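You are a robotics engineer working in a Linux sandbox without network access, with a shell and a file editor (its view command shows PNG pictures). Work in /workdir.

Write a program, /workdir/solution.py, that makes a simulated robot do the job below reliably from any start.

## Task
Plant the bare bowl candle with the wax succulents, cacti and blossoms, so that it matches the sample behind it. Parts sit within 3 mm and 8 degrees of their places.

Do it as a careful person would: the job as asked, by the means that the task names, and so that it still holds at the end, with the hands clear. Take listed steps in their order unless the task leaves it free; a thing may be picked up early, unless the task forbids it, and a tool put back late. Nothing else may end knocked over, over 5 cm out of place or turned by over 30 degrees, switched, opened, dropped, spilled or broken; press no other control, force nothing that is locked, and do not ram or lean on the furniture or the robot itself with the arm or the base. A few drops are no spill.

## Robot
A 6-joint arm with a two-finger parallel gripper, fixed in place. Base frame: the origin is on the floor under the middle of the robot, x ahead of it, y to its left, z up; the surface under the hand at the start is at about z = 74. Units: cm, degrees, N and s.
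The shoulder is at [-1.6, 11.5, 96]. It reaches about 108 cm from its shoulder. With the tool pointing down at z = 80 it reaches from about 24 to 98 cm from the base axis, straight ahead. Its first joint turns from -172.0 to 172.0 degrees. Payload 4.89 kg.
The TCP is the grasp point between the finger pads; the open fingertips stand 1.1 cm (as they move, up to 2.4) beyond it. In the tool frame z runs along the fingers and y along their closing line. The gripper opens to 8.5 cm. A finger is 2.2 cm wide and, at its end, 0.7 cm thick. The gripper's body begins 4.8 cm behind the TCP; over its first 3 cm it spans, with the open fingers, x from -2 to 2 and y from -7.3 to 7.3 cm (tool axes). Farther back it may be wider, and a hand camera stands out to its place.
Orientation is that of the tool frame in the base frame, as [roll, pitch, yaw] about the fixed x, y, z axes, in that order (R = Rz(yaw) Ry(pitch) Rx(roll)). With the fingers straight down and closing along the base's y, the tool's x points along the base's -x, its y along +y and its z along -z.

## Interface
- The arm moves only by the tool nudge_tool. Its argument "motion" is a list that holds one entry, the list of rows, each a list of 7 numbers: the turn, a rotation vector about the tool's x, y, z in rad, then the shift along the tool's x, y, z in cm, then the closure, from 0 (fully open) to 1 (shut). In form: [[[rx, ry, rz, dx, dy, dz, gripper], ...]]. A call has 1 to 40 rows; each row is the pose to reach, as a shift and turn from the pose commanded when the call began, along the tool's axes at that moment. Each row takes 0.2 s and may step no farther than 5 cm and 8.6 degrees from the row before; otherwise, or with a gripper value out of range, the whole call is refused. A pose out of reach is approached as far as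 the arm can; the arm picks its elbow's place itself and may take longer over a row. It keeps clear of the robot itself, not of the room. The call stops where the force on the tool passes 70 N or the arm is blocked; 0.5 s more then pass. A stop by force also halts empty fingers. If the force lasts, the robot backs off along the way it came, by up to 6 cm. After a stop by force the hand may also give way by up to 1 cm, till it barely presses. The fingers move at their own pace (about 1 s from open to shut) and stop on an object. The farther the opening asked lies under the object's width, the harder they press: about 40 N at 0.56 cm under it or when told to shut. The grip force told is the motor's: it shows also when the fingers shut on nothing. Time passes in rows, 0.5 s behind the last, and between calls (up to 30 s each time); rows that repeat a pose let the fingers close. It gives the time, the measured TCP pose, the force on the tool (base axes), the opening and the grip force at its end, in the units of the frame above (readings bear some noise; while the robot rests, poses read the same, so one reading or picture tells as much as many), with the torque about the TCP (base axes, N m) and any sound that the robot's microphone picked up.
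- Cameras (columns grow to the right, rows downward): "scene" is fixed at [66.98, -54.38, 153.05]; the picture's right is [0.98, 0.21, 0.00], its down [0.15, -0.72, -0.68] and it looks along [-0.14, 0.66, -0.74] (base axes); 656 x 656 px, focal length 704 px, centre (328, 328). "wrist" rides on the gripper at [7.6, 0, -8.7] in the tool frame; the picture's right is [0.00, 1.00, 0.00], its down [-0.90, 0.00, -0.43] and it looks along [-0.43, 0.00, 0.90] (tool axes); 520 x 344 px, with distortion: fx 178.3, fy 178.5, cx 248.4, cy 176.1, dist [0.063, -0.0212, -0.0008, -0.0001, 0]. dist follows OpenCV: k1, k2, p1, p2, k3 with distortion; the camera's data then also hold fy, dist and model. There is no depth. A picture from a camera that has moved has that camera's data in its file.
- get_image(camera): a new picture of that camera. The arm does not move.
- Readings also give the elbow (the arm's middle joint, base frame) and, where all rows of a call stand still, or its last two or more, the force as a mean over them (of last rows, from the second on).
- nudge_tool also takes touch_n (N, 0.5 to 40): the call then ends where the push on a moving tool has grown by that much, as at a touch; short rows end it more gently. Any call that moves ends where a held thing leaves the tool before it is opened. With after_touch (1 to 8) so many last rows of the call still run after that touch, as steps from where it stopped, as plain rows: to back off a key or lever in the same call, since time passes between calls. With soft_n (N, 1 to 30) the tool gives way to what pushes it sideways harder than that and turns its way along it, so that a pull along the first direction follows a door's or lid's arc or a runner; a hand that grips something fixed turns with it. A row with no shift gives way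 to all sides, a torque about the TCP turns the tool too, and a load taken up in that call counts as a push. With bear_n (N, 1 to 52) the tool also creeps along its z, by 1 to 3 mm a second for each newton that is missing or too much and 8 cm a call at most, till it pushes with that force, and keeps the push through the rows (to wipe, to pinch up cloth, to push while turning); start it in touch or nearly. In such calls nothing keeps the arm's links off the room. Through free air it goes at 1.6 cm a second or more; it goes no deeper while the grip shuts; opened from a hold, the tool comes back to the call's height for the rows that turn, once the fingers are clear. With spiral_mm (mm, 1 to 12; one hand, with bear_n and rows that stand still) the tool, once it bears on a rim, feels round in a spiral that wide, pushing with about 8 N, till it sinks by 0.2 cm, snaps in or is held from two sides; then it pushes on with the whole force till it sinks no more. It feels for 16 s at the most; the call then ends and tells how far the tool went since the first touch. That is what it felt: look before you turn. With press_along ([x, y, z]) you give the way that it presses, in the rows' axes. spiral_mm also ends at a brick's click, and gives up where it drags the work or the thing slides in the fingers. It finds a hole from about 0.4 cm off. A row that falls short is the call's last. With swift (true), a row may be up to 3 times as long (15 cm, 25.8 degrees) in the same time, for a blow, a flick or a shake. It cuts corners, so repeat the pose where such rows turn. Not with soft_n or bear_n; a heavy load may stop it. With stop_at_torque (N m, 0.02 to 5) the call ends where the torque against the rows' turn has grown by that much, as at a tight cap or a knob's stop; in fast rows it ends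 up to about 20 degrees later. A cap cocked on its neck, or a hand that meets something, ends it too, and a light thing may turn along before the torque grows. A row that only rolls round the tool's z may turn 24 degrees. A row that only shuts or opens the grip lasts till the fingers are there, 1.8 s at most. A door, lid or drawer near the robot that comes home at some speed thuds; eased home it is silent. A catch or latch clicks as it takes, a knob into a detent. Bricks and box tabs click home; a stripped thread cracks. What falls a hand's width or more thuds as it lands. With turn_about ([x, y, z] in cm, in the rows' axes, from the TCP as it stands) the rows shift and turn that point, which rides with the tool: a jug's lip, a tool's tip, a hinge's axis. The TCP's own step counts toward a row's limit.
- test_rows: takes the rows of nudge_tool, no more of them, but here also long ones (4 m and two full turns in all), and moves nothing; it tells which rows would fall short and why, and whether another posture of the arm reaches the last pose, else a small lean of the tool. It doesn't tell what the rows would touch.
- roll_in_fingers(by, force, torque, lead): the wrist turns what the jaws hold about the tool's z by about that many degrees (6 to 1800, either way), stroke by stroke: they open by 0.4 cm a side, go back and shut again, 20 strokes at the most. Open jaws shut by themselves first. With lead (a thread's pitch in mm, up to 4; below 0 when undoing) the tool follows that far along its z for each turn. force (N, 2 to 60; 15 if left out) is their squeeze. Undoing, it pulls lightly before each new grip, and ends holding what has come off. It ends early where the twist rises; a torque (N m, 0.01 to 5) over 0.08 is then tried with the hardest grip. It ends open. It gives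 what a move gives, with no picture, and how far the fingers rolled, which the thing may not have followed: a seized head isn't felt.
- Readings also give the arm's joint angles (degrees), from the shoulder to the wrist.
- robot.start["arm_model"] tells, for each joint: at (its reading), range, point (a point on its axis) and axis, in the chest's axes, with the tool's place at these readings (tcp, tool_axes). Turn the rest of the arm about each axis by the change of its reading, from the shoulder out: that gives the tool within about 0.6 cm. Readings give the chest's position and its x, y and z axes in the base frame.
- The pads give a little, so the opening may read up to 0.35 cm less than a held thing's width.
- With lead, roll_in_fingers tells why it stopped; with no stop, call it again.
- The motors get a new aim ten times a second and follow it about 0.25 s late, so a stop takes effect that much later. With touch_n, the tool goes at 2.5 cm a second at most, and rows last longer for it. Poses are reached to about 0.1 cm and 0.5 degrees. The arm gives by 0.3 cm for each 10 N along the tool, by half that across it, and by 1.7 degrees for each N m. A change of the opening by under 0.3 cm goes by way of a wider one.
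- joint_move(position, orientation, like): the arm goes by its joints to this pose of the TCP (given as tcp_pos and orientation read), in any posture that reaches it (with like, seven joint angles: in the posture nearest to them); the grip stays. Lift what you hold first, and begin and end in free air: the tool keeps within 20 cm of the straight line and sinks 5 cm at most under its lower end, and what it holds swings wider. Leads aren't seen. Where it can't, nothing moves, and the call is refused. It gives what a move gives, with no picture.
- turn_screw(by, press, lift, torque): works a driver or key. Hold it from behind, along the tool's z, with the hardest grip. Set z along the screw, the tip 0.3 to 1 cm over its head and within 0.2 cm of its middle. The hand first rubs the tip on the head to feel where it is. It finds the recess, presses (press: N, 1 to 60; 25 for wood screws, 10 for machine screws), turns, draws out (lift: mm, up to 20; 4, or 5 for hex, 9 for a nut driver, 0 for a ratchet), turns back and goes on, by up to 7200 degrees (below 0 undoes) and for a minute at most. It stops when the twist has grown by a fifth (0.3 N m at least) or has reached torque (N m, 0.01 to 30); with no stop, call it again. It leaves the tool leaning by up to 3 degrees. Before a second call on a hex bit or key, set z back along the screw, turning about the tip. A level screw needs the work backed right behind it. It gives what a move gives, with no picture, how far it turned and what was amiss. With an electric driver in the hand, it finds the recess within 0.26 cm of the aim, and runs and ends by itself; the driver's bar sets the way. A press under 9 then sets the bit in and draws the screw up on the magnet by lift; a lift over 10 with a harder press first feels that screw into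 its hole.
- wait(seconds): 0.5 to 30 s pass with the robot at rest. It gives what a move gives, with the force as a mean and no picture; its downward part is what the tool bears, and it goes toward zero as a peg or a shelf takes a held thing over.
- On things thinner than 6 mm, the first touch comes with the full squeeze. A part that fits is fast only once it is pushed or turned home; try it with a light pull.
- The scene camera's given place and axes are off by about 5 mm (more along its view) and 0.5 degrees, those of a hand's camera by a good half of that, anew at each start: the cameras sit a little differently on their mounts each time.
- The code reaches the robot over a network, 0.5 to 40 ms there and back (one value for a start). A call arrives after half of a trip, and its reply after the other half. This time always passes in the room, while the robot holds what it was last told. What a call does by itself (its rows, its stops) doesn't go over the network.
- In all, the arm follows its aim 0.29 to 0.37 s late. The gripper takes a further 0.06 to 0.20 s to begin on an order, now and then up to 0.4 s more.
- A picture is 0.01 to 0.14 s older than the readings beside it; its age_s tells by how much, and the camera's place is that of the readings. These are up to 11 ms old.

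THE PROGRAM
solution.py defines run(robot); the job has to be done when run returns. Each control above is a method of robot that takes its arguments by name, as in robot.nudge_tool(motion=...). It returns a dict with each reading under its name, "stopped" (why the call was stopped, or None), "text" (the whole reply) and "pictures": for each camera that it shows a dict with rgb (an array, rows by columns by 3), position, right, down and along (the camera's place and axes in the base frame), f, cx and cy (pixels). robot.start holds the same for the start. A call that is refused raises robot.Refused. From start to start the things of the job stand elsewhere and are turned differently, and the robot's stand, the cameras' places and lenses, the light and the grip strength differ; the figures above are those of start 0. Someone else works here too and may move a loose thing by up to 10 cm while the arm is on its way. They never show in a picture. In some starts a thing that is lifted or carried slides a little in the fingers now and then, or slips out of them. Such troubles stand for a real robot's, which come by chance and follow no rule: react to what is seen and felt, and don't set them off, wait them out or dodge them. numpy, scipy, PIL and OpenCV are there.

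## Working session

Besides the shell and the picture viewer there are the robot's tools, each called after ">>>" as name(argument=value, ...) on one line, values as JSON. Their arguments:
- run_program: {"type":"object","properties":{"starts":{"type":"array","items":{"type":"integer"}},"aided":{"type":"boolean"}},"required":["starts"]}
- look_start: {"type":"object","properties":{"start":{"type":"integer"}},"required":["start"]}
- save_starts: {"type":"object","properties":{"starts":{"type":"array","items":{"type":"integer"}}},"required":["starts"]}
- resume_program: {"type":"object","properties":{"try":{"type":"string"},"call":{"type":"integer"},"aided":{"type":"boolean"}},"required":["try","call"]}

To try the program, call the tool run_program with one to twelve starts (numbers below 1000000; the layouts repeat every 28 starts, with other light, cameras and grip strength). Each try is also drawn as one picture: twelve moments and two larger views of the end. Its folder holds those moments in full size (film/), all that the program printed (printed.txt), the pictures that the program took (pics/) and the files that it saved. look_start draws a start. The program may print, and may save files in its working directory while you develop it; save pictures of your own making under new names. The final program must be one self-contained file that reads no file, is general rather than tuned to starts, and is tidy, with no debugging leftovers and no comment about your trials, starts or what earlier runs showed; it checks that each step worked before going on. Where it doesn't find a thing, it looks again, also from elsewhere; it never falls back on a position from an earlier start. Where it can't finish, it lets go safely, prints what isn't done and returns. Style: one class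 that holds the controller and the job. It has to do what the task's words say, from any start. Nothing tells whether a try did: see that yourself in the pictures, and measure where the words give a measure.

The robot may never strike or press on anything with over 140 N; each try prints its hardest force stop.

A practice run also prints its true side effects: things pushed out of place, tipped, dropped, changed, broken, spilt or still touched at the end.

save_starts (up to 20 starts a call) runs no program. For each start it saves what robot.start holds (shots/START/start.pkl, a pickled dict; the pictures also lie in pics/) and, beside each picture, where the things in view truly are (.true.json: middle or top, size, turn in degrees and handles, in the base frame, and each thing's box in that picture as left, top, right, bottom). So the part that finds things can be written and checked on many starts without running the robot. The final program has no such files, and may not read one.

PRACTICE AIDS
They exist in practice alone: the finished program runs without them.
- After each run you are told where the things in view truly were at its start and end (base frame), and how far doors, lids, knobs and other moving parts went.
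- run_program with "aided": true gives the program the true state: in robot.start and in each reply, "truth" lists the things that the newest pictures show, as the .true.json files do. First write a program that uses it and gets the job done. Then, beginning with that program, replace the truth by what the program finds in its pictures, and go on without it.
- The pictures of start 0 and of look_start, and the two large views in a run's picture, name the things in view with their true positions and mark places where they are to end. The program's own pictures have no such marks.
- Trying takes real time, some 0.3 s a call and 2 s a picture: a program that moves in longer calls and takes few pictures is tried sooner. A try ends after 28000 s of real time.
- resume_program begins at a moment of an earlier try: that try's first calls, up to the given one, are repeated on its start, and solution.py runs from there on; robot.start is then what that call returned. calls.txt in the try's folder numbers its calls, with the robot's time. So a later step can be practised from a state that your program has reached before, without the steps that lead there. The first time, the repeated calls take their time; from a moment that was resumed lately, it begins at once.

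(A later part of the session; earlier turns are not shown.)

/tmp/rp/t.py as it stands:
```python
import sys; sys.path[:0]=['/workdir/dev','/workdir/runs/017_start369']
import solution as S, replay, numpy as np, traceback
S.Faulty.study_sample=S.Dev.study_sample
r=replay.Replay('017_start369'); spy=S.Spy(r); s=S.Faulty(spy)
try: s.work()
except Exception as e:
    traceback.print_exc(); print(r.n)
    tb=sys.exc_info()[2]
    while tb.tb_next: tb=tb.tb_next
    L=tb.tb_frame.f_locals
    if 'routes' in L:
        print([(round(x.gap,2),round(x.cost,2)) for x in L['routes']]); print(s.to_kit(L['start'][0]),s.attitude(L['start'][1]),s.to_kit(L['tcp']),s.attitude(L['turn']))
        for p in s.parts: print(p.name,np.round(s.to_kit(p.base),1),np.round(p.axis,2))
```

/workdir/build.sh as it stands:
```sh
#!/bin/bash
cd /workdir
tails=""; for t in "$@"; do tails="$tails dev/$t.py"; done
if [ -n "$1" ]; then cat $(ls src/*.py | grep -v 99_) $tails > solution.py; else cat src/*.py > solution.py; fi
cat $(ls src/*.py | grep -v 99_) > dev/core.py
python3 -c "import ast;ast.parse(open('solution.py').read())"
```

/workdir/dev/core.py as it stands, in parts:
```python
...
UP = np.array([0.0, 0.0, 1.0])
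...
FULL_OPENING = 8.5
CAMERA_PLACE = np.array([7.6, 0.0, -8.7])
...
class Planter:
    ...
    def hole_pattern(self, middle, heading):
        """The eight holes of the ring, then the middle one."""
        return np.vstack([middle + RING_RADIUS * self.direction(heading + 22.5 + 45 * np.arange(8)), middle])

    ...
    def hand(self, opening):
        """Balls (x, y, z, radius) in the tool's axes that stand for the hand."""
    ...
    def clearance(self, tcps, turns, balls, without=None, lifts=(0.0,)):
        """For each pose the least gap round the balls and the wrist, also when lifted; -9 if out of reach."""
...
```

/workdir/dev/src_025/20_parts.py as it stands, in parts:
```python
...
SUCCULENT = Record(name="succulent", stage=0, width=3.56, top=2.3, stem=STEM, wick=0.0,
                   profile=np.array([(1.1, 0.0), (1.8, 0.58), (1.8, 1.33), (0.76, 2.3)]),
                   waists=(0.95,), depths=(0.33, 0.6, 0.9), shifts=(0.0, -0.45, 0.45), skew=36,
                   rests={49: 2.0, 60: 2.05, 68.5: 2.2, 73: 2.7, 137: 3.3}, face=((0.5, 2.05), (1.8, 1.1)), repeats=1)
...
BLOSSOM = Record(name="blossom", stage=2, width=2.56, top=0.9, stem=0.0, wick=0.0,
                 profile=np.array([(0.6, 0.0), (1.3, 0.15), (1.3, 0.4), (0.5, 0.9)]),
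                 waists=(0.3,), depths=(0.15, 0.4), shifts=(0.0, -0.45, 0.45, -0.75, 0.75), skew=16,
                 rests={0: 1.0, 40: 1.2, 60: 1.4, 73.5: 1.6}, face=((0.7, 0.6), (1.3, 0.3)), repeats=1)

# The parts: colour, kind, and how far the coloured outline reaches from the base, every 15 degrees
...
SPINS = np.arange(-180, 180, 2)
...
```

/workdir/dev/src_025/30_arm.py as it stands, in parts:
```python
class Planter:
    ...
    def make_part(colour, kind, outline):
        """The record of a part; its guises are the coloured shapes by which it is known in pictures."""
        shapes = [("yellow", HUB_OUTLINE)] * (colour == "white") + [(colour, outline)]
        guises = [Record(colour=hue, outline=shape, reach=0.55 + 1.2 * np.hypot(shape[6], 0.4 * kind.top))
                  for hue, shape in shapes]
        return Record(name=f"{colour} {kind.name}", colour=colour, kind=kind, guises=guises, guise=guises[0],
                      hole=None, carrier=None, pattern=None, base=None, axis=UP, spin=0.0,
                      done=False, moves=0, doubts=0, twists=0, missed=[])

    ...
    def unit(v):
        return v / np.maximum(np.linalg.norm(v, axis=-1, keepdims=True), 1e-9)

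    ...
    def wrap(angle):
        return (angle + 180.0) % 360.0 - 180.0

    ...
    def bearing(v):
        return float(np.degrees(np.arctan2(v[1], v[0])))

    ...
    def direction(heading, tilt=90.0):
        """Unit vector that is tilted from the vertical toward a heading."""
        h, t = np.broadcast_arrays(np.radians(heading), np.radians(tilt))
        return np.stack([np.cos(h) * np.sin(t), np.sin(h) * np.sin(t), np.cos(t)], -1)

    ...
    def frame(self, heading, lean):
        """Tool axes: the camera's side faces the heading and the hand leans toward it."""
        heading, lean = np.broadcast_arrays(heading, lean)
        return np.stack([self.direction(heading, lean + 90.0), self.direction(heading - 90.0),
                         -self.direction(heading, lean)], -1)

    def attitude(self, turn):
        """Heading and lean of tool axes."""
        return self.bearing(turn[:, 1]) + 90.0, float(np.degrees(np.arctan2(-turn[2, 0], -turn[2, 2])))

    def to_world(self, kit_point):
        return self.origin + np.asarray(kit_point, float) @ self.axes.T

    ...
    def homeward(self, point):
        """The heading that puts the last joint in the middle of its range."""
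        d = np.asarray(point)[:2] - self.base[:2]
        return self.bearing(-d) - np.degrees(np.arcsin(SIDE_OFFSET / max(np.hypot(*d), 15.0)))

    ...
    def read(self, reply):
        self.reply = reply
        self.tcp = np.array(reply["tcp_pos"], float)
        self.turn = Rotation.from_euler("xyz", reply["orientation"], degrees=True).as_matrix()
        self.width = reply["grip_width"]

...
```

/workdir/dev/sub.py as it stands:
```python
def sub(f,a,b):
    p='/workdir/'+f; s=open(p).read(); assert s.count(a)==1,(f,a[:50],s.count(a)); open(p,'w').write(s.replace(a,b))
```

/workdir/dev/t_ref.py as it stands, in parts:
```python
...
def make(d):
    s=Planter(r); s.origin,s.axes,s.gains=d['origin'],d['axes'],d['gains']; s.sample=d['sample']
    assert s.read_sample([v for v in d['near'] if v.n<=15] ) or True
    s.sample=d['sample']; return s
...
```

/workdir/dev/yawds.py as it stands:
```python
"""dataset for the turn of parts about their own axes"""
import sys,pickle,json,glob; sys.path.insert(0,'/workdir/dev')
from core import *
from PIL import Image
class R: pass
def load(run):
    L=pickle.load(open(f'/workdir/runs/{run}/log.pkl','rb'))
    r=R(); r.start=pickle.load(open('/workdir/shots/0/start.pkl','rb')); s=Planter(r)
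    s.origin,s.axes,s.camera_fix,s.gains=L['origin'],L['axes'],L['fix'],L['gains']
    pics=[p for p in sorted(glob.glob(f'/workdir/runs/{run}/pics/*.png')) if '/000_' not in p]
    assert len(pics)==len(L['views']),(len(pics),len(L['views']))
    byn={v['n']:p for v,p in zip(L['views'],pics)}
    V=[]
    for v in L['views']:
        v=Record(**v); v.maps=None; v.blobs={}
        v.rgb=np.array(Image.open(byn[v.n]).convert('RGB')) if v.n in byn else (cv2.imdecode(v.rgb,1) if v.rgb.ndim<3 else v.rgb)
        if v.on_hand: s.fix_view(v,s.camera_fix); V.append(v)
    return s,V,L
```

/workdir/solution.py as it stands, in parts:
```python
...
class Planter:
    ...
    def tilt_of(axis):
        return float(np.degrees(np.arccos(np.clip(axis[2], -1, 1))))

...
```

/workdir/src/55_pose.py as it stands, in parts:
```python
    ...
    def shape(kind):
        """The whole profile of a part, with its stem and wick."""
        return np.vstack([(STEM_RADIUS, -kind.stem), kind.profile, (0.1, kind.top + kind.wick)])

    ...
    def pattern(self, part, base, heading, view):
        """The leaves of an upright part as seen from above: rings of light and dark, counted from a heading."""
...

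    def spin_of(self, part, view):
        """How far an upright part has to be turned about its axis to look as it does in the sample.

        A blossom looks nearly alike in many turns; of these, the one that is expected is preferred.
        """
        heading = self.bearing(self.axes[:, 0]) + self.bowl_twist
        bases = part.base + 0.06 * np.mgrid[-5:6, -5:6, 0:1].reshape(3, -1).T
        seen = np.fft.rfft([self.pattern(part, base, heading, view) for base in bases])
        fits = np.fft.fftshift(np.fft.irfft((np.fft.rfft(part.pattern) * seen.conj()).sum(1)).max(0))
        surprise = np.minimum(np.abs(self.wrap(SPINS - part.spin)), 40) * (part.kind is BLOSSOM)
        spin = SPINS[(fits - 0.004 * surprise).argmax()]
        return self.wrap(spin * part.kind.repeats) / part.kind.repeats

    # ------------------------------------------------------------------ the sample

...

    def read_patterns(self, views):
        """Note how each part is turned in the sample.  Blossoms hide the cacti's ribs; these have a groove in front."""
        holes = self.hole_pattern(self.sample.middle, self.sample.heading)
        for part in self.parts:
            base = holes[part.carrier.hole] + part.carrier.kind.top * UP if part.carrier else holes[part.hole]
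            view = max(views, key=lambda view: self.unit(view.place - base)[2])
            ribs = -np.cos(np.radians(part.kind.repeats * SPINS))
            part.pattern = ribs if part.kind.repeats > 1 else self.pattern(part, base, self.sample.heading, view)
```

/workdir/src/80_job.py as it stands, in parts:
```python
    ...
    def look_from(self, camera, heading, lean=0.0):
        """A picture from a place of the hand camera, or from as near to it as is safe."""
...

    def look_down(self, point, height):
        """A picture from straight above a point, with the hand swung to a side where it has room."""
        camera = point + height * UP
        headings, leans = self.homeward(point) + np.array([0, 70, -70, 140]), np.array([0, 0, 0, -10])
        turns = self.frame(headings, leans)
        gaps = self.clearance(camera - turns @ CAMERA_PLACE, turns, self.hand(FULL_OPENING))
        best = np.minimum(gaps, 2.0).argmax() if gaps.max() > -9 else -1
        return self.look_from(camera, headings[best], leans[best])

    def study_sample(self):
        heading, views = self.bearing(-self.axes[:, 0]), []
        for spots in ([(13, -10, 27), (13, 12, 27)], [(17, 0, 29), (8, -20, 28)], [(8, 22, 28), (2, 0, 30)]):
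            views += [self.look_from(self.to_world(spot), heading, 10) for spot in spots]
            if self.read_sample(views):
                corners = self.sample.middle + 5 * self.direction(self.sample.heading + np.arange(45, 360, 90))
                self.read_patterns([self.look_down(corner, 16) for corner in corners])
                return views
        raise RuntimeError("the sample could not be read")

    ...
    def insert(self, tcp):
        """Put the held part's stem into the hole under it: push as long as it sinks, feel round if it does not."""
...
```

```bash
cd /workdir
python3 - <<'E'
import sys; sys.path.insert(0,'dev')
from sub import sub
sub('src/20_parts.py',"face=((0.7, 0.6), (1.3, 0.3)), repeats=1)\n","face=((0.7, 0.6), (1.4, 0.25)), repeats=1)\nPETAL_RINGS = (13, 15)\n")
s=open('src/55_pose.py').read()
a=s.index("    def spin_of(self"); b=s.index("    # ------------------------------------------------------------------ the sample")
s=s[:a]+'''    def spectra(self, part, base, heading, view):
        """The harmonics of a part's pattern round points close to its base.

        For a blossom only those of its two rings of petals are kept, round the point where they are clearest.
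        """
        bases = base + 0.06 * np.mgrid[-5:6, -5:6, 0:1].reshape(3, -1).T
        spectra = np.fft.rfft([self.pattern(part, point, heading, view) for point in bases])
        if part.kind is not BLOSSOM:
            return spectra
        spectra *= np.isin(np.arange(spectra.shape[2]), PETAL_RINGS)
        return spectra[[np.linalg.norm(spectra, axis=(1, 2)).argmax()]]

    def spin_of(self, part, view):
        """How far an upright part has to be turned about its axis to look as it does in the sample.

        A blossom looks nearly alike in many turns; of these, the one that is expected is preferred.
        """
        seen = self.spectra(part, part.base, self.bearing(self.axes[:, 0]) + self.bowl_twist, view)
        spins = np.arange(0, 360, 0.25)
        fits = np.fft.irfft((part.spectrum * seen.conj()).sum(1), len(spins)).max(0)
        expected = (np.abs(self.wrap(spins - part.spin)) < 10) & (part.kind is BLOSSOM)
        spin = spins[(fits * (1 + 0.02 * expected)).argmax()]
        return self.wrap(spin * part.kind.repeats) / part.kind.repeats

'''+s[b:]
a=s.index("    def read_patterns(self")
s=s[:a]+'''    def in_sample(self, part):
        """Where the base of a part's twin is in the sample."""
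        holes = self.hole_pattern(self.sample.middle, self.sample.heading)
        return holes[part.carrier.hole] + part.carrier.kind.top * UP if part.carrier else holes[part.hole]

    def read_patterns(self, views):
        """Note how each part is turned in the sample.  Blossoms hide the cacti's ribs; these have a groove in front."""
        for part in self.parts:
            base = self.in_sample(part)
            view = max(views, key=lambda view: self.unit(view.place - base)[2])
            if part.kind is BLOSSOM:
                part.spectrum = self.spectra(part, base, self.sample.heading, view)[0]
            elif part.kind is SUCCULENT:
                part.spectrum = np.fft.rfft(self.pattern(part, base, self.sample.heading, view))
            else:
                part.spectrum = np.fft.rfft(-np.cos(np.radians(part.kind.repeats * SPINS)))
'''
open('src/55_pose.py','w').write(s)
sub('src/30_arm.py',"pattern=None","spectrum=None")
sub('src/80_job.py',"""                self.read_patterns([self.look_down(corner, 16) for corner in corners])
""","""                blossoms = [self.in_sample(part) for part in self.parts if part.kind is BLOSSOM]
                self.read_patterns([self.look_down(corner, 16) for corner in corners]
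                                   + [self.look_down(base, 13) for base in blossoms])
""")
E
./build.sh; cat > dev/t_reach.py <<'E'
import sys; sys.argv=sys.argv[:1]; sys.path.insert(0,'/workdir/dev')
from t_ref import *
class Kin(Planter):
    def follow(self,poses,**o):
        self.aim,self.aim_turn=poses[-1]; self.wanted_turn=self.aim_turn; self.tcp,self.turn=poses[-1]; self.rows+=len(poses); return True
    def unfold(self):
        place=self.base+55*self.direction(self.bearing(self.aim-self.base)); place[2]=self.origin[2]+28
        self.follow([(place,self.frame(self.homeward(place),0))]); self.unf+=1
    def look(self): return Record(place=self.aim+self.aim_turn@CAMERA_PLACE,att=self.attitude(self.aim_turn),home=self.homeward(self.aim))
seen=set()
for d in D:
    s0=make(d); s=Kin(r); s.origin,s.axes,s.sample,s.parts=s0.origin,s0.axes,s0.sample,s0.parts; s.rows=s.unf=0
    t=s.frame(s.bearing(-s.axes[:,0]),10); s.follow([(s.to_world([13,12,27])-t@CAMERA_PLACE,t)])
    corners=s.sample.middle+5*s.direction(s.sample.heading+np.arange(45,360,90)); out=[]
    for pt,h in [(c,16) for c in corners]+[(s.in_sample(p),13) for p in s.parts[-2:]]:
        u=s.unf; v=s.look_down(pt,h); o=v.place-pt
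        out.append('%s%4.1f/%2.0f(%4.0f)'%('*' if s.unf>u else ' ',np.hypot(*o[:2]),o[2],s.wrap(v.att[0]-v.home)))
    print('%2d'%(int(d['run'].split('start')[1])%28),'%3.0f'%np.linalg.norm((s.sample.middle-s.base)[:2]),' '.join(out),s.rows,flush=True)
E
time python3 dev/t_reach.py
```

```text
 0  83   0.0/21( 137)   0.0/17( 137)   0.0/17( -65)   3.0/30( -65)   0.0/14( 137)   0.0/19( 137) 119
 1  82   3.5/31( -65)   0.0/17( 137)   0.0/17( -65)   2.5/31( -65)   0.0/13( -65)   0.0/19( 137) 136
 3  92 * 0.0/20( 138)   0.0/17( 137)   0.0/21( 137)   0.5/21( 138)   0.0/14( 137)   2.5/18( 138) 54
 4  83   0.0/21( 137)   0.0/16( 137)   0.0/17( -65)   4.0/31( -65)   0.0/14( 137)   0.0/19( 137) 114
 6  82   0.0/20( 137)   0.0/17( 137)   0.0/16( -65)   3.0/30( -65)   0.0/13( -65)   0.0/19( 137) 118
 7  83   0.0/21( 137)   0.0/17( 137)   0.0/17( -65)   3.0/29( -65)   0.0/13( -65)   0.0/19( 137) 115
20  89 * 0.0/21( 137)   0.0/17( 137)   0.0/17( -65) * 0.0/21( 137)   0.0/14( 137)   0.5/22( 138) 109
21  87   0.0/21( 137)   0.0/17( 137)   0.0/17( -65)   0.0/21( 137)   0.0/13( -65) * 0.0/19( 138) 160
22  93 * 1.0/20( 138)   0.0/17( 137)   0.0/21( 137)   2.0/21( 138)   0.0/14( 138)   4.5/18( 138) 53
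23  96   4.0/19( 138)   0.0/17( 137)   0.0/21( 137)   3.5/21( 138)   0.5/14( 138)   6.0/18( 138) 55
25  92 * 1.0/21( 138)   0.0/17( 137)   0.0/21( 137)   0.0/21( 138)   0.0/14( 137)   3.0/18( 138) 55
26  83   0.0/21( 137)   0.0/17( 137)   0.0/17( -65)   4.0/31( -65)   0.0/14( 137)   0.0/19( 137) 113
 0  83   4.5/31( -65)   0.0/17( 137)   0.0/17( -65)   3.0/31( -65)   0.0/14( 137)   0.0/19( 137) 137
 2  95 * 1.5/20( 138)   0.0/17( 137)   0.0/21( 137)   3.5/21( 138)   0.0/14( 138)   5.5/17( 138) 52
 3  92 * 0.0/20( 138)   0.0/17( 137)   0.0/21( 137)   0.5/21( 138)   0.0/14( 137)   2.5/18( 138) 54
 6  82   0.0/20( 137)   0.0/17( 137)   0.0/16( -65)   3.0/30( -65)   0.0/13( -65)   0.0/19( 137) 118
 8  82   3.0/31( -65)   0.0/17( 137)   0.0/17( -65)   2.0/31( -65)   0.0/13(  65)   4.5/27( -65) 147
11  87   0.0/21( 137)   0.0/17( 137)   0.0/17( -65)   0.0/21( 137)   0.0/13( -65) * 0.0/19( 137) 161
14  89   0.0/20( 137)   0.0/17( 137)   0.0/16( -65) * 0.0/21( 137)   0.0/14( 137)   0.5/20( 138) 105
17  93 * 0.5/20( 138)   0.0/17( 137)   0.0/21( 137)   1.0/21( 138)   0.0/14( 137)   3.5/18( 138) 54
20  89 * 0.0/21( 137)   0.0/17( 137)   0.0/17( -65) * 0.0/21( 137)   0.0/14( 137)   0.5/22( 138) 109
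21  87   0.0/21( 137)   0.0/17( 137)   0.0/17( -65)   0.0/21( 137)   0.0/13( -65) * 0.0/19( 137) 160
24  83   3.5/30( -65)   0.0/17( 137)   0.0/17( -65)   2.5/27( -65)   0.0/13( -65)   0.0/19( 137) 132
26  83   0.0/21( 137)   0.0/17( 137)   0.0/17( -65)   4.0/31( -65)   0.0/14( 137)   0.0/19( 137) 113
 7  83   0.0/21( 137)   0.0/17( 137)   0.0/17( -65)   3.5/31( -65)   0.0/13( -65)   0.0/19( 137) 116
 9  83   0.0/21( 137)   0.0/16( 137)   0.0/17( -65)   3.5/31( -65)   0.0/14( 137)   0.0/19( 137) 114
12  84   0.0/21( 137)   0.0/17( 137)   0.0/17( -65)   4.0/31( -65)   0.0/14( 137)   0.0/19( 137) 114
13  83   3.5/29( -65)   0.0/17( 137)   0.0/17( -65)   3.5/30( -65)   0.0/13(  65)   0.0/19( 137) 127
14  89   0.0/20( 137)   0.0/17( 137)   0.0/16( -65) * 0.0/21( 137)   0.0/14( 137)   0.5/20( 138) 105
15  83   0.0/21( 137)   0.0/16( 137)   0.0/17( -65)   4.0/31( -65)   0.0/14( 137)   0.0/19( 137) 114
16  96 * 3.0/19( 138)   0.0/17( 137)   0.0/21( 138)   5.0/21( 138)   0.5/14( 138)   7.0/18( 138) 52
17  93 * 0.5/20( 138)   0.0/17( 137)   0.0/21( 137)   1.0/21( 138)   0.0/14( 137)   3.5/18( 138) 54
20  89 * 0.0/21( 137)   0.0/17( 137)   0.0/17( -65) * 0.0/21( 137)   0.0/14( 137)   0.5/22( 138) 109
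23  96   4.0/19( 138)   0.0/17( 137)   0.0/21( 137)   3.5/21( 138)   0.5/14( 138)   6.0/18( 138) 55
25  92 * 1.0/21( 138)   0.0/17( 137)   0.0/21( 137)   0.0/21( 138)   0.0/14( 137)   3.0/18( 138) 55
26  83   0.0/21( 137)   0.0/17( 137)   0.0/17( -65)   4.0/31( -65)   0.0/14( 137)   0.0/19( 137) 113
real	0m26.840s
user	0m25.008s
sys	0m2.729s
```

```bash
cd /workdir; python3 - <<'E'
s=open('src/80_job.py').read()
a=s.index("    def look_down(self"); b=s.index("    def study_sample(self")
s=s[:a]+'''    def look_down(self, point, height):
        """A picture from straight above a point, with the hand swung and leant so that it has room."""
        camera = point + height * UP
        headings, leans = self.homeward(point) + np.array([0, 70, -70, 140, 140]), np.array([0, 0, 0, -10, -25])
        turns = self.frame(headings, leans)
        for lift in range(0, 8, 2):
            gaps = self.clearance(camera + lift * UP - turns @ CAMERA_PLACE, turns, self.hand(FULL_OPENING))
            if gaps.max() > 1.0:
                break
        best = np.minimum(gaps, 2.0).argmax() if gaps.max() > 1.0 else -1
        return self.look_from(camera, headings[best], leans[best])

'''+s[b:]
open('src/80_job.py','w').write(s)
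E
./build.sh; sed -i "s/out.append('%s%4.1f\/%2.0f(%4.0f)'%('\*' if s.unf>u else ' ',np.hypot(\*o\[:2\]),o\[2\],s.wrap(v.att\[0\]-v.home)))/out.append('%s%4.1f\/%2.0f(%4.0f,%3.0f)'%('*' if s.unf>u else ' ',np.hypot(*o[:2]),o[2],s.wrap(v.att[0]-v.home),v.att[1]))/" dev/t_reach.py; python3 dev/t_reach.py | sort -u -k1,1n
```

```text
 0  83   0.0/21( 137,-10)   0.0/17( 137,-10)   0.0/17( -65, -0)   0.0/21( 137,-10)   0.0/14( 137,-10)   0.0/19( 137,-10) 113
 1  82   0.0/21( 137,-10)   0.0/17( 137,-10)   0.0/17( -65, -0)   0.0/21( 137,-10)   0.0/13( -65, -0)   0.0/19( 137,-10) 164
 2  95 * 0.0/22( 139,-25)   0.0/17( 137,-10)   0.0/21( 137,-10)   1.0/23( 139,-25)   0.0/14( 138,-10)   3.5/20( 139,-25) 58
 3  92 * 0.0/20( 138,-10)   0.0/17( 137,-10)   0.0/21( 137,-10)   0.5/21( 138,-10)   0.0/14( 137,-10)   2.0/26( 139,-25) 56
 4  83   0.0/21( 137,-10)   0.0/16( 137,-10)   0.0/17( -65, -0)   0.0/21( 137,-10)   0.0/14( 137,-10)   0.0/19( 137,-10) 113
 6  82   0.0/20( 137,-10)   0.0/17( 137,-10)   0.0/16( -65, -0)   0.0/21( 137,-10)   0.0/13( -65, -0)   0.0/19( 137,-10) 169
 7  83   0.0/21( 137,-10)   0.0/17( 137,-10)   0.0/17( -65, -0)   0.0/21( 137,-10)   0.0/13( -65, -0)   0.0/19( 137,-10) 168
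 8  82   0.0/21( 137,-10)   0.0/17( 137,-10)   0.0/17( -65, -0)   0.0/21( 137,-10)   0.0/13(  65, -0)   0.0/19( 137,-10) 126
 9  83   0.0/21( 137,-10)   0.0/16( 137,-10)   0.0/17( -65, -0)   0.0/21( 137,-10)   0.0/14( 137,-10)   0.0/19( 137,-10) 113
11  87   0.0/21( 137,-10)   0.0/17( 137,-10)   0.0/17( -65, -0)   0.0/21( 137,-10)   0.0/13( -65, -0) * 0.0/19( 137,-10) 161
12  84   0.0/21( 137,-10)   0.0/17( 137,-10)   0.0/17( -65, -0)   0.0/21( 137,-10)   0.0/14( 137,-10)   0.0/19( 137,-10) 113
13  83   0.0/21( 137,-10)   0.0/17( 137,-10)   0.0/17( -65, -0)   0.0/21( 137,-10)   0.0/13(  65, -0)   0.0/19( 137,-10) 127
14  89   0.0/20( 137,-10)   0.0/17( 137,-10)   0.0/16( -65, -0) * 0.0/21( 137,-10)   0.0/14( 137,-10)   0.5/20( 138,-10) 105
15  83   0.0/21( 137,-10)   0.0/16( 137,-10)   0.0/17( -65, -0)   0.0/21( 137,-10)   0.0/14( 137,-10)   0.0/19( 137,-10) 113
16  96 * 1.0/22( 139,-25)   0.0/17( 137,-10)   0.0/21( 138,-10)   2.5/23( 139,-25)   0.5/14( 138,-10)   5.0/20( 139,-25) 58
17  93 * 0.5/20( 138,-10)   0.0/17( 137,-10)   0.0/21( 137,-10)   0.0/23( 139,-25)   0.0/14( 137,-10)   1.0/20( 139,-25) 59
20  89 * 0.0/21( 137,-10)   0.0/17( 137,-10)   0.0/17( -65, -0) * 0.0/21( 137,-10)   0.0/14( 137,-10)   0.5/22( 138,-10) 109
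21  87   0.0/21( 137,-10)   0.0/17( 137,-10)   0.0/17( -65, -0)   0.0/21( 137,-10)   0.0/13( -65, -0) * 0.0/19( 138,-10) 160
22  93 * 0.0/23( 139,-25)   0.0/17( 137,-10)   0.0/21( 137,-10)   0.0/23( 139,-25)   0.0/14( 138,-10)   2.0/20( 139,-25) 61
23  96   2.0/23( 139,-25)   0.0/17( 137,-10)   0.0/21( 137,-10)   1.5/23( 139,-25)   0.5/14( 138,-10)   4.0/20( 139,-25) 63
24  83   0.0/21( 137,-10)   0.0/17( 137,-10)   0.0/17( -65, -0)   0.0/21( 137,-10)   0.0/13( -65, -0)   0.0/19( 137,-10) 163
25  92 * 0.0/23( 139,-25)   0.0/17( 137,-10)   0.0/21( 137,-10)   0.0/21( 138,-10)   0.0/14( 137,-10)   0.5/20( 139,-25) 59
26  83   0.0/21( 137,-10)   0.0/17( 137,-10)   0.0/17( -65, -0)   0.0/21( 137,-10)   0.0/14( 137,-10)   0.0/19( 137,-10) 112
```

```bash
cd /workdir; cat > dev/t_ref2.py <<'E'
import sys; sys.path.insert(0,'/workdir/dev')
from t_ref import *
res={}
for d in D:
    s=make(d); V=[v for v in d['near'] if v.n>15]; s.read_patterns(V); line=[]
    for nm,t,v in d['tops']:
        p=[p for p in s.parts if p.name==nm][0]; p.base=np.array(t['centre'])-0.42*UP
        true=s.wrap(s.bearing(s.axes[:,0])-90-t['yaw']); e=[]
        for exp in (true,true+90):
            p.spin=exp; e.append(s.wrap(s.spin_of(p,v)-true))
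        res.setdefault(nm,[]).append(e); line.append('%s %.0f/%.0f'%(nm[0],*e))
    print(d['run'],['%.0f'%min(s.tilt_of(s.unit(v.place-s.in_sample(p))) for v in V) for p in s.parts[-2:]],line)
for k,e in res.items(): print(k,len(e),(np.abs(e)<6).mean(0))
E
python3 dev/t_ref2.py | tail -8; ./build.sh logrun fault_part; cat dev/fault_part.py
```

```text
024_start548 ['11', '23'] ['p 0/0', 'p 1/1', 'w -0/-0', 'w -1/-1']
024_start549 ['16', '12'] ['p -0/-0', 'p -0/-0', 'p -1/-1', 'w 0/0', 'w -0/-0']
024_start552 ['18', '9'] ['p -0/-0', 'p -0/-0', 'p -0/-0', 'p -0/-0', 'w 1/1', 'w 0/0']
024_start555 ['12', '19'] ['p 0/0', 'p 0/0', 'w 0/0', 'w 1/1']
024_start557 ['17', '9'] ['p -0/-0', 'p 0/0', 'w -0/-0', 'w -0/-167', 'w -0/-0']
024_start558 ['17', '19'] ['p 1/1', 'p 1/1', 'p 1/1', 'w 166/166', 'w 165/165', 'w 166/166']
white blossom 57 [0.9122807  0.71929825]
pink blossom 66 [1.         0.90909091]

class Faulty(Dev):
    """Drops parts and misjudges their place in the hand now and then, to practise the recovery."""
    DROP, SLIDE = 0.2, 0.3
    fault = None; drops = 0
    def arm_fault(self, part, plan):
        if not hasattr(self, 'rng'): self.rng = np.random.default_rng(int(self.robot.start['pictures']['wrist']['rgb'].sum()))
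        r = self.rng.random()
        if r < self.DROP * (2 if part.kind is BLOSSOM else 1) and self.drops < 4: self.fault = self.rng.uniform(0.1, 1.25); self.drops += 1; self.skip = self.rng.choice(3, p=[.08, .08, .84])
        elif r > 1 - self.SLIDE:
            a = self.rng.uniform(0, 6.28); d = self.rng.uniform(0.3, 0.7) * np.array([np.cos(a), 0, np.sin(a)])
            self.held.base = self.held.base + d; self.L('  FAULT slide', r2(-d))
    def follow(self, poses, **options):
        if self.fault is None or not self.held: return super().follow(poses, **options)
        if self.skip: self.skip -= 1; return super().follow(poses, **options)
        k = max(1, int(min(self.fault, 1) * len(poses))); self.fault = None
        super().follow(poses[:k]); o = self.opening
        self.L('  FAULT drop', self.held.part.name, r2(self.to_kit(self.tcp)))
        self.opening = self.width + 0.35; self.stay(2); self.opening = o; self.stay(2)
        return False
```

>>> run_program(starts=[588,590,591,594,602,603,604,605,608,610,611,613], aided=true)

```text
start 588: the program ran to its end; ended at 1271 s after 719 calls; force stops 0; side effects: none; picture: runs/027_start588/film.png
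truly, at the start (base frame, cm): green wax succulent middle [63.3, -13.0, 77.1], turned -90.0 degrees; purple wax succulent middle [63.3, 21.0, 77.0], turned -90.0 degrees; teal wax succulent middle [63.3, -22.0, 77.0], turned -90.0 degrees; pink wax ball cactus middle [47.2, 4.9, 77.0], turned -30.0 degrees; yellow wax succulent middle [55.3, 21.0, 77.0], turned -90.0 degrees; orange wax ball cactus middle [43.5, -20.6, 75.6], turned -35.0 degrees; red wax succulent middle [67.0, 24.5, 76.7], turned -22.0 degrees; blue wax succulent middle [53.1, -11.1, 76.2], turned 13.0 degrees; green wax column cactus middle [79.6, 28.9, 78.6], turned -75.0 degrees; pink wax blossom middle [71.3, 21.0, 76.7], turned -90.0 degrees; white wax blossom middle [55.3, -22.0, 76.7], turned -90.0 degrees
truly, at the end (base frame, cm): green wax succulent middle [56.7, 1.5, 79.8], turned -90.0 degrees; purple wax succulent middle [60.4, -2.1, 79.7], turned -90.0 degrees; teal wax succulent middle [65.4, -2.1, 79.7], turned -89.0 degrees; pink wax ball cactus middle [69.0, 1.5, 81.0], turned 13.0 degrees; yellow wax succulent middle [69.0, 6.6, 79.7], turned -89.0 degrees; orange wax ball cactus middle [65.4, 10.2, 81.0], turned -167.0 degrees; red wax succulent middle [60.3, 10.1, 79.8], turned -90.0 degrees; blue wax succulent middle [56.8, 6.5, 79.8], turned -90.0 degrees; green wax column cactus middle [62.8, 4.0, 82.6], turned -64.0 degrees; pink wax blossom middle [62.8, 4.0, 85.9], turned -90.0 degrees; white wax blossom middle [68.9, 1.4, 82.7], turned -90.0 degrees; bare bowl candle middle [62.9, 4.0, 77.3], turned -90.0 degrees; bowl candle board middle [62.3, 4.0, 75.4], turned -90.0 degrees
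All parts are planted as in the sample.

start 590: the program ran to its end; ended at 1180 s after 691 calls; force stops 0; side effects: none; picture: runs/027_start590/film.png
truly, at the start (base frame, cm): green wax succulent middle [75.2, 28.5, 77.1], turned -45.0 degrees; purple wax succulent middle [51.1, 52.5, 77.0], turned -45.0 degrees; teal wax succulent middle [78.8, 22.1, 76.2], turned 104.0 degrees; pink wax ball cactus middle [37.3, 41.1, 77.0], turned 140.0 degrees; yellow wax succulent middle [45.5, 46.9, 77.0], turned -45.0 degrees; orange wax ball cactus middle [87.3, 30.4, 77.9], turned -125.0 degrees; red wax succulent middle [50.4, 64.6, 77.1], turned -45.0 degrees; blue wax succulent middle [63.1, 17.1, 75.8], turned -9.0 degrees; green wax column cactus middle [58.0, 70.6, 78.6], turned -17.0 degrees; pink wax blossom middle [56.8, 58.2, 76.7], turned -45.0 degrees; white wax blossom middle [75.9, 16.5, 76.7], turned -45.0 degrees; bare bowl candle middle [62.8, 40.2, 77.3], turned -45.0 degrees; bowl candle board middle [62.4, 39.8, 75.4], turned -45.0 degrees
truly, at the end (base frame, cm): green wax succulent middle [60.3, 34.1, 79.8], turned -46.0 degrees; purple wax succulent middle [65.4, 34.1, 79.7], turned -47.0 degrees; teal wax succulent middle [68.9, 37.6, 79.7], turned -45.0 degrees; pink wax ball cactus middle [69.0, 42.7, 81.0], turned 83.0 degrees; yellow wax succulent middle [65.4, 46.3, 79.7], turned -46.0 degrees; orange wax ball cactus middle [60.3, 46.3, 81.0], turned -174.0 degrees; red wax succulent middle [56.7, 42.8, 79.8], turned -45.0 degrees; blue wax succulent middle [56.7, 37.7, 79.8], turned -45.0 degrees; green wax column cactus middle [62.8, 40.2, 82.6], turned -45.0 degrees; pink wax blossom middle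 [62.8, 40.1, 85.9], turned -49.0 degrees; white wax blossom middle [69.0, 42.7, 82.7], turned -45.0 degrees; bare bowl candle middle [62.8, 40.2, 77.3], turned -45.0 degrees; bowl candle board middle [62.5, 39.8, 75.4], turned -45.0 degrees
All parts are planted as in the sample.

start 591: the program ran to its end; ended at 1099 s after 642 calls; force stops 0; side effects: none; picture: runs/027_start591/film.png
truly, at the start (base frame, cm): green wax succulent middle [75.2, 21.5, 77.1], turned -45.0 degrees; purple wax succulent middle [51.1, 45.5, 77.0], turned -45.0 degrees; teal wax succulent middle [83.8, 21.5, 76.6], turned 113.0 degrees; pink wax ball cactus middle [35.3, 42.5, 77.9], turned -24.0 degrees; yellow wax succulent middle [46.3, 42.5, 76.2], turned -9.0 degrees; orange wax ball cactus middle [81.1, 2.8, 77.0], turned -167.0 degrees; red wax succulent middle [52.1, 50.6, 76.7], turned -84.0 degrees; blue wax succulent middle [72.1, 19.7, 76.8], turned 21.0 degrees; green wax column cactus middle [38.1, 49.5, 76.4], turned -109.0 degrees; pink wax blossom middle [56.8, 51.1, 76.7], turned -45.0 degrees; white wax blossom middle [75.9, 9.4, 76.7], turned -45.0 degrees; bare bowl candle middle [62.8, 33.1, 77.3], turned -45.0 degrees; bowl candle board middle [62.4, 32.7, 75.4], turned -45.0 degrees
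truly, at the end (base frame, cm): green wax succulent middle [60.3, 27.1, 79.8], turned -45.0 degrees; purple wax succulent middle [65.4, 27.0, 79.7], turned -45.0 degrees; teal wax succulent middle [68.9, 30.6, 79.7], turned -45.0 degrees; pink wax ball cactus middle [68.9, 35.6, 81.0], turned -121.0 degrees; yellow wax succulent middle [65.3, 39.2, 79.7], turned -45.0 degrees; orange wax ball cactus middle [60.2, 39.2, 81.0], turned -122.0 degrees; red wax succulent middle [56.7, 35.7, 79.8], turned -45.0 degrees; blue wax succulent middle [56.7, 30.6, 79.8], turned -44.0 degrees; green wax column cactus middle [62.8, 33.2, 82.6], turned -96.0 degrees; pink wax blossom middle [62.8, 33.1, 85.9], turned -45.0 degrees; white wax blossom middle [68.8, 35.6, 82.7], turned -45.0 degrees; bare bowl candle middle [62.8, 33.1, 77.3], turned -45.0 degrees; bowl candle board middle [62.4, 32.7, 75.4], turned -45.0 degrees
All parts are planted as in the sample.

start 594: the program ran to its end; ended at 913 s after 523 calls; force stops 0; side effects: none; picture: runs/027_start594/film.png
truly, at the start (base frame, cm): green wax succulent middle [63.3, -13.0, 77.1], turned -90.0 degrees; purple wax succulent middle [60.5, 20.7, 76.2], turned -76.0 degrees; teal wax succulent middle [63.3, -22.0, 77.0], turned -90.0 degrees; pink wax ball cactus middle [47.2, 24.8, 77.0], turned -36.0 degrees; yellow wax succulent middle [55.3, 21.0, 77.0], turned -90.0 degrees; orange wax ball cactus middle [74.7, -19.8, 77.9], turned 114.0 degrees; red wax succulent middle [69.5, 23.3, 76.7], turned 92.0 degrees; blue wax succulent middle [55.3, -13.0, 77.1], turned -90.0 degrees; green wax column cactus middle [63.9, 39.3, 78.6], turned -23.0 degrees; pink wax blossom middle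 [71.4, 21.0, 76.7], turned -71.0 degrees; white wax blossom middle [55.3, -22.0, 76.7], turned -90.0 degrees
truly, at the end (base frame, cm): green wax succulent middle [56.7, 1.5, 79.8], turned -91.0 degrees; purple wax succulent middle [60.2, -2.1, 79.7], turned -87.0 degrees; teal wax succulent middle [65.3, -2.1, 79.7], turned -90.0 degrees; pink wax ball cactus middle [68.9, 1.5, 81.0], turned -118.0 degrees; yellow wax succulent middle [68.9, 6.5, 79.7], turned -90.0 degrees; orange wax ball cactus middle [65.4, 10.1, 81.0], turned -167.0 degrees; red wax succulent middle [60.3, 10.1, 79.8], turned -89.0 degrees; blue wax succulent middle [56.7, 6.5, 79.8], turned -89.0 degrees; green wax column cactus middle [62.8, 4.0, 82.6], turned -64.0 degrees; pink wax blossom middle [62.8, 4.0, 85.9], turned -91.0 degrees; white wax blossom middle [69.0, 1.5, 82.7], turned -90.0 degrees; bare bowl candle middle [62.8, 4.0, 77.3], turned -90.0 degrees; bowl candle board middle [62.3, 4.0, 75.4], turned -90.0 degrees
All parts are planted as in the sample.

start 602: the program ran to its end; ended at 984 s after 593 calls; force stops 0; side effects: none; picture: runs/027_start602/film.png
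truly, at the start (base frame, cm): green wax succulent middle [68.3, -28.0, 77.1], turned -90.0 degrees; purple wax succulent middle [68.3, 6.0, 77.0], turned -90.0 degrees; teal wax succulent middle [68.3, -37.0, 77.0], turned -90.0 degrees; pink wax ball cactus middle [85.8, 16.5, 77.0], turned -140.0 degrees; yellow wax succulent middle [60.3, 6.0, 77.0], turned -90.0 degrees; orange wax ball cactus middle [81.0, -28.6, 77.0], turned 4.0 degrees; red wax succulent middle [74.6, 11.1, 76.7], turned 31.0 degrees; blue wax succulent middle [65.8, -22.4, 76.7], turned -55.0 degrees; green wax column cactus middle [64.8, 19.7, 76.4], turned -58.0 degrees; pink wax blossom middle [76.3, 6.0, 76.7], turned -90.0 degrees; white wax blossom middle [60.3, -37.0, 76.7], turned -90.0 degrees
truly, at the end (base frame, cm): green wax succulent middle [61.7, -13.5, 79.8], turned -90.0 degrees; purple wax succulent middle [65.3, -17.1, 79.7], turned -89.0 degrees; teal wax succulent middle [70.3, -17.1, 79.7], turned -88.0 degrees; pink wax ball cactus middle [73.9, -13.5, 81.0], turned -141.0 degrees; yellow wax succulent middle [73.9, -8.4, 79.7], turned -89.0 degrees; orange wax ball cactus middle [70.4, -4.9, 81.0], turned 116.0 degrees; red wax succulent middle [65.3, -4.9, 79.8], turned -89.0 degrees; blue wax succulent middle [61.7, -8.5, 79.8], turned -89.0 degrees; green wax column cactus middle [67.8, -11.0, 82.6], turned -167.0 degrees; pink wax blossom middle [67.9, -11.1, 85.9], turned -90.0 degrees; white wax blossom middle [73.8, -13.5, 82.7], turned -91.0 degrees; bare bowl candle middle [67.8, -11.0, 77.3], turned -90.0 degrees; bowl candle board middle [67.3, -11.0, 75.4], turned -90.0 degrees
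All parts are planted as in the sample.

start 603: the program ran to its end; ended at 938 s after 553 calls; force stops 0; side effects: none; picture: runs/027_start603/film.png
truly, at the start (base frame, cm): green wax succulent middle [63.3, -18.0, 77.1], turned -90.0 degrees; purple wax succulent middle [63.8, 18.8, 76.2], turned -76.0 degrees; teal wax succulent middle [63.3, -27.0, 77.0], turned -90.0 degrees; pink wax ball cactus middle [68.6, 34.8, 77.0], turned 154.0 degrees; yellow wax succulent middle [55.3, 15.9, 77.0], turned -90.0 degrees; orange wax ball cactus middle [75.7, -15.9, 77.0], turned -89.0 degrees; red wax succulent middle [71.3, 25.0, 77.1], turned -90.0 degrees; blue wax succulent middle [55.3, -18.0, 77.1], turned -90.0 degrees; green wax column cactus middle [54.0, 19.7, 76.4], turned 70.0 degrees; pink wax blossom middle [71.3, 16.0, 76.7], turned -90.0 degrees; white wax blossom middle [55.3, -27.0, 76.7], turned -90.0 degrees; bare bowl candle middle [62.8, -1.0, 77.3], turned -90.0 degrees; bowl candle board middle [62.3, -1.0, 75.4], turned -90.0 degrees
truly, at the end (base frame, cm): green wax succulent middle [56.7, -3.5, 79.8], turned -90.0 degrees; purple wax succulent middle [60.3, -7.0, 79.7], turned -90.0 degrees; teal wax succulent middle [65.4, -7.1, 79.7], turned -90.0 degrees; pink wax ball cactus middle [68.9, -3.5, 81.0], turned 64.0 degrees; yellow wax succulent middle [68.9, 1.5, 79.7], turned -88.0 degrees; orange wax ball cactus middle [65.4, 5.1, 81.0], turned -143.0 degrees; red wax succulent middle [60.4, 5.1, 79.8], turned -90.0 degrees; blue wax succulent middle [56.8, 1.6, 79.8], turned -91.0 degrees; green wax column cactus middle [62.8, -1.0, 82.6], turned 142.0 degrees; pink wax blossom middle [62.8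, -0.9, 85.9], turned -89.0 degrees; white wax blossom middle [68.9, -3.5, 82.7], turned -89.0 degrees; bare bowl candle middle [62.8, -1.0, 77.3], turned -90.0 degrees; bowl candle board middle [62.3, -1.0, 75.4], turned -90.0 degrees
All parts are planted as in the sample.

start 604: the program ran to its end; ended at 825 s after 485 calls; force stops 0; side effects: none; picture: runs/027_start604/film.png
truly, at the start (base frame, cm): green wax succulent middle [73.3, -43.0, 77.1], turned -90.0 degrees; purple wax succulent middle [70.8, -9.9, 76.2], turned 140.0 degrees; teal wax succulent middle [73.3, -52.0, 77.0], turned -90.0 degrees; pink wax ball cactus middle [68.7, 7.0, 77.9], turned -26.0 degrees; yellow wax succulent middle [65.3, -9.0, 77.0], turned -90.0 degrees; orange wax ball cactus middle [83.8, -47.7, 77.9], turned 121.0 degrees; red wax succulent middle [81.3, 0.0, 77.1], turned -90.0 degrees; blue wax succulent middle [65.3, -43.0, 77.1], turned -90.0 degrees; green wax column cactus middle [57.3, -23.4, 78.6], turned 60.0 degrees; pink wax blossom middle [81.3, -9.0, 76.7], turned -90.0 degrees; white wax blossom middle [65.3, -52.0, 76.7], turned -90.0 degrees; bare bowl candle middle [72.8, -26.0, 77.3], turned -90.0 degrees; bowl candle board middle [72.3, -26.0, 75.4], turned -90.0 degrees
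truly, at the end (base frame, cm): green wax succulent middle [66.7, -28.5, 79.8], turned -89.0 degrees; purple wax succulent middle [70.2, -32.1, 79.7], turned -90.0 degrees; teal wax succulent middle [75.3, -32.1, 79.7], turned -90.0 degrees; pink wax ball cactus middle [78.9, -28.6, 81.0], turned -63.0 degrees; yellow wax succulent middle [78.9, -23.5, 79.7], turned -90.0 degrees; orange wax ball cactus middle [75.4, -19.9, 81.0], turned -172.0 degrees; red wax succulent middle [70.3, -19.9, 79.8], turned -89.0 degrees; blue wax succulent middle [66.7, -23.5, 79.8], turned -90.0 degrees; green wax column cactus middle [72.8, -26.0, 82.6], turned 64.0 degrees; pink wax blossom middle [72.7, -26.0, 85.9], turned -91.0 degrees; white wax blossom middle [79.0, -28.6, 82.7], turned -91.0 degrees; bare bowl candle middle [72.8, -26.0, 77.3], turned -90.0 degrees; bowl candle board middle [72.3, -26.0, 75.4], turned -90.0 degrees
All parts are planted as in the sample.

start 605: the program ran to its end; ended at 1020 s after 579 calls; force stops 0; side effects: none; picture: runs/027_start605/film.png
truly, at the start (base frame, cm): green wax succulent middle [73.3, -23.0, 77.1], turned -90.0 degrees; purple wax succulent middle [73.3, 11.0, 77.0], turned -90.0 degrees; teal wax succulent middle [73.3, -32.0, 77.0], turned -90.0 degrees; pink wax ball cactus middle [90.5, 19.1, 77.0], turned 132.0 degrees; yellow wax succulent middle [65.3, 11.0, 77.0], turned -90.0 degrees; orange wax ball cactus middle [84.3, -24.4, 77.9], turned 141.0 degrees; red wax succulent middle [81.1, 14.4, 76.7], turned 148.0 degrees; blue wax succulent middle [65.3, -23.0, 77.1], turned -90.0 degrees; green wax column cactus middle [58.8, 17.7, 78.6], turned -118.0 degrees; pink wax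 blossom middle [81.3, 10.9, 76.7], turned -89.0 degrees; white wax blossom middle [65.3, -32.0, 76.7], turned -90.0 degrees
truly, at the end (base frame, cm): green wax succulent middle [66.8, -8.5, 79.8], turned -91.0 degrees; purple wax succulent middle [70.3, -12.1, 79.7], turned -92.0 degrees; teal wax succulent middle [75.3, -12.1, 79.7], turned -91.0 degrees; pink wax ball cactus middle [79.0, -8.5, 81.0], turned 90.0 degrees; yellow wax succulent middle [79.0, -3.4, 79.7], turned -91.0 degrees; orange wax ball cactus middle [75.4, 0.1, 81.0], turned -142.0 degrees; red wax succulent middle [70.3, 0.1, 79.8], turned -90.0 degrees; blue wax succulent middle [66.7, -3.4, 79.8], turned -90.0 degrees; green wax column cactus middle [72.8, -6.0, 82.6], turned -116.0 degrees; pink wax blossom middle [72.8, -5.9, 85.9], turned -90.0 degrees; white wax blossom middle [79.0, -8.6, 82.7], turned -91.0 degrees; bare bowl candle middle [72.8, -6.0, 77.3], turned -90.0 degrees; bowl candle board middle [72.3, -6.0, 75.4], turned -90.0 degrees
All parts are planted as in the sample.

start 608: the program ran to its end; ended at 1418 s after 804 calls; force stops 0; side effects: none; picture: runs/027_start608/film.png
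truly, at the start (base frame, cm): green wax succulent middle [71.3, 2.8, 76.8], turned -99.0 degrees; purple wax succulent middle [68.3, 31.0, 77.0], turned -90.0 degrees; teal wax succulent middle [68.3, -12.0, 77.0], turned -90.0 degrees; pink wax ball cactus middle [84.5, 41.3, 77.0], turned 63.0 degrees; yellow wax succulent middle [60.3, 31.0, 77.0], turned -90.0 degrees; orange wax ball cactus middle [61.0, -21.3, 77.0], turned 159.0 degrees; red wax succulent middle [74.9, 33.7, 76.9], turned 7.0 degrees; blue wax succulent middle [60.3, -3.0, 77.1], turned -90.0 degrees; green wax column cactus middle [52.6, 37.3, 78.6], turned -14.0 degrees; pink wax blossom middle [76.3, 30.9, 76.7], turned -91.0 degrees; white wax blossom middle [60.3, -12.0, 76.7], turned -90.0 degrees
truly, at the end (base frame, cm): green wax succulent middle [61.7, 11.5, 79.8], turned -89.0 degrees; purple wax succulent middle [65.3, 7.9, 79.7], turned -90.0 degrees; teal wax succulent middle [70.4, 7.9, 79.7], turned -89.0 degrees; pink wax ball cactus middle [73.9, 11.4, 81.0], turned 90.0 degrees; yellow wax succulent middle [74.0, 16.5, 79.7], turned -91.0 degrees; orange wax ball cactus middle [70.4, 20.1, 81.0], turned -167.0 degrees; red wax succulent middle [65.3, 20.1, 79.8], turned -90.0 degrees; blue wax succulent middle [61.7, 16.6, 79.8], turned -89.0 degrees; green wax column cactus middle [67.9, 14.0, 82.6], turned -39.0 degrees; pink wax blossom middle [67.8, 14.0, 85.9], turned -90.0 degrees; white wax blossom middle [73.9, 11.4, 82.7], turned -90.0 degrees; bare bowl candle middle [67.8, 14.0, 77.3], turned -90.0 degrees; bowl candle board middle [67.3, 14.0, 75.4], turned -90.0 degrees
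All parts are planted as in the sample.

start 610: the program ran to its end; ended at 908 s after 549 calls; force stops 0; side effects: none; picture: runs/027_start610/film.png
truly, at the start (base frame, cm): green wax succulent middle [73.3, -23.0, 77.1], turned -90.0 degrees; purple wax succulent middle [73.3, 11.0, 77.0], turned -90.0 degrees; teal wax succulent middle [73.3, -32.0, 77.0], turned -90.0 degrees; pink wax ball cactus middle [68.7, 29.1, 77.0], turned -110.0 degrees; yellow wax succulent middle [66.7, 10.1, 77.0], turned -173.0 degrees; orange wax ball cactus middle [90.1, -24.6, 77.0], turned -50.0 degrees; red wax succulent middle [81.3, 20.0, 77.1], turned -90.0 degrees; blue wax succulent middle [65.3, -23.0, 77.1], turned -90.0 degrees; green wax column cactus middle [86.4, 20.4, 78.6], turned 177.0 degrees; pink wax blossom middle [81.3, 11.0, 76.7], turned -90.0 degrees; white wax blossom middle [65.3, -32.0, 76.7], turned -90.0 degrees
truly, at the end (base frame, cm): green wax succulent middle [66.7, -8.5, 79.8], turned -90.0 degrees; purple wax succulent middle [70.3, -12.1, 79.7], turned -90.0 degrees; teal wax succulent middle [75.3, -12.1, 79.7], turned -90.0 degrees; pink wax ball cactus middle [78.9, -8.5, 81.0], turned -89.0 degrees; yellow wax succulent middle [78.9, -3.4, 79.7], turned -89.0 degrees; orange wax ball cactus middle [75.4, 0.2, 81.0], turned -34.0 degrees; red wax succulent middle [70.3, 0.1, 79.8], turned -89.0 degrees; blue wax succulent middle [66.7, -3.4, 79.8], turned -91.0 degrees; green wax column cactus middle [72.8, -6.0, 82.6], turned 168.0 degrees; pink wax blossom middle [72.9, -6.1, 85.9], turned -90.0 degrees; white wax blossom middle [78.9, -8.6, 82.7], turned -87.0 degrees; bare bowl candle middle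 [72.8, -6.0, 77.3], turned -90.0 degrees; bowl candle board middle [72.3, -6.0, 75.4], turned -90.0 degrees
All parts are planted as in the sample.

start 611: the program ran to its end; ended at 1003 s after 599 calls; force stops 0; side effects: none; picture: runs/027_start611/film.png
truly, at the start (base frame, cm): green wax succulent middle [49.7, -54.0, 77.1], turned -135.0 degrees; purple wax succulent middle [75.8, -28.0, 76.2], turned 150.0 degrees; teal wax succulent middle [43.3, -60.3, 77.0], turned -135.0 degrees; pink wax ball cactus middle [92.6, -26.9, 77.9], turned 112.0 degrees; yellow wax succulent middle [71.4, -23.5, 76.2], turned -18.0 degrees; orange wax ball cactus middle [61.8, -63.8, 77.0], turned -156.0 degrees; red wax succulent middle [85.8, -29.2, 77.1], turned -135.0 degrees; blue wax succulent middle [44.1, -48.3, 77.1], turned -135.0 degrees; green wax column cactus middle [69.4, -17.4, 76.4], turned -142.0 degrees; pink wax blossom middle [79.4, -35.6, 76.7], turned -135.0 degrees; white wax blossom middle [37.7, -54.7, 76.7], turned -135.0 degrees
truly, at the end (base frame, cm): green wax succulent middle [55.3, -39.1, 79.8], turned -135.0 degrees; purple wax succulent middle [55.3, -44.1, 79.7], turned -137.0 degrees; teal wax succulent middle [58.9, -47.7, 79.7], turned -135.0 degrees; pink wax ball cactus middle [64.0, -47.7, 81.0], turned 148.0 degrees; yellow wax succulent middle [67.5, -44.1, 79.7], turned -135.0 degrees; orange wax ball cactus middle [67.5, -39.1, 81.0], turned -135.0 degrees; red wax succulent middle [63.9, -35.5, 79.8], turned -135.0 degrees; blue wax succulent middle [58.8, -35.5, 79.8], turned -135.0 degrees; green wax column cactus middle [61.4, -41.6, 82.6], turned -157.0 degrees; pink wax blossom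 middle [61.3, -41.5, 85.9], turned -134.0 degrees; white wax blossom middle [63.9, -47.7, 82.7], turned -134.0 degrees; bare bowl candle middle [61.4, -41.6, 77.3], turned -135.0 degrees; bowl candle board middle [61.0, -41.2, 75.4], turned -135.0 degrees
All parts are planted as in the sample.

start 613: the program ran to its end; ended at 998 s after 584 calls; force stops 0; side effects: none; picture: runs/027_start613/film.png
truly, at the start (base frame, cm): green wax succulent middle [73.3, -18.0, 77.1], turned -90.0 degrees; purple wax succulent middle [73.3, 16.0, 77.0], turned -90.0 degrees; teal wax succulent middle [73.3, -27.0, 77.0], turned -90.0 degrees; pink wax ball cactus middle [64.1, 28.5, 77.9], turned 17.0 degrees; yellow wax succulent middle [65.3, 16.0, 77.0], turned -90.0 degrees; orange wax ball cactus middle [56.9, -18.5, 77.0], turned 17.0 degrees; red wax succulent middle [79.4, 22.5, 76.7], turned -109.0 degrees; blue wax succulent middle [63.0, -16.6, 76.2], turned -116.0 degrees; green wax column cactus middle [57.8, 9.2, 78.6], turned -112.0 degrees; pink wax blossom middle [81.3, 16.0, 76.7], turned -90.0 degrees; white wax blossom middle [65.3, -27.0, 76.7], turned -90.0 degrees
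truly, at the end (base frame, cm): green wax succulent middle [66.7, -3.5, 79.8], turned -90.0 degrees; purple wax succulent middle [70.3, -7.1, 79.7], turned -88.0 degrees; teal wax succulent middle [75.4, -7.1, 79.7], turned -90.0 degrees; pink wax ball cactus middle [78.9, -3.5, 81.0], turned 116.0 degrees; yellow wax succulent middle [78.9, 1.5, 79.7], turned -90.0 degrees; orange wax ball cactus middle [75.4, 5.1, 81.0], turned -64.0 degrees; red wax succulent middle [70.3, 5.1, 79.8], turned -92.0 degrees; blue wax succulent middle [66.7, 1.5, 79.8], turned -89.0 degrees; green wax column cactus middle [72.8, -1.0, 82.6], turned -118.0 degrees; pink wax blossom middle [72.8, -1.0, 85.9], turned -90.0 degrees; white wax blossom middle [78.9, -3.5, 82.7], turned -90.0 degrees; bare bowl candle middle [72.8, -1.0, 77.3], turned -90.0 degrees; bowl candle board middle [72.3, -1.0, 75.4], turned -90.0 degrees
All parts are planted as in the sample.
```

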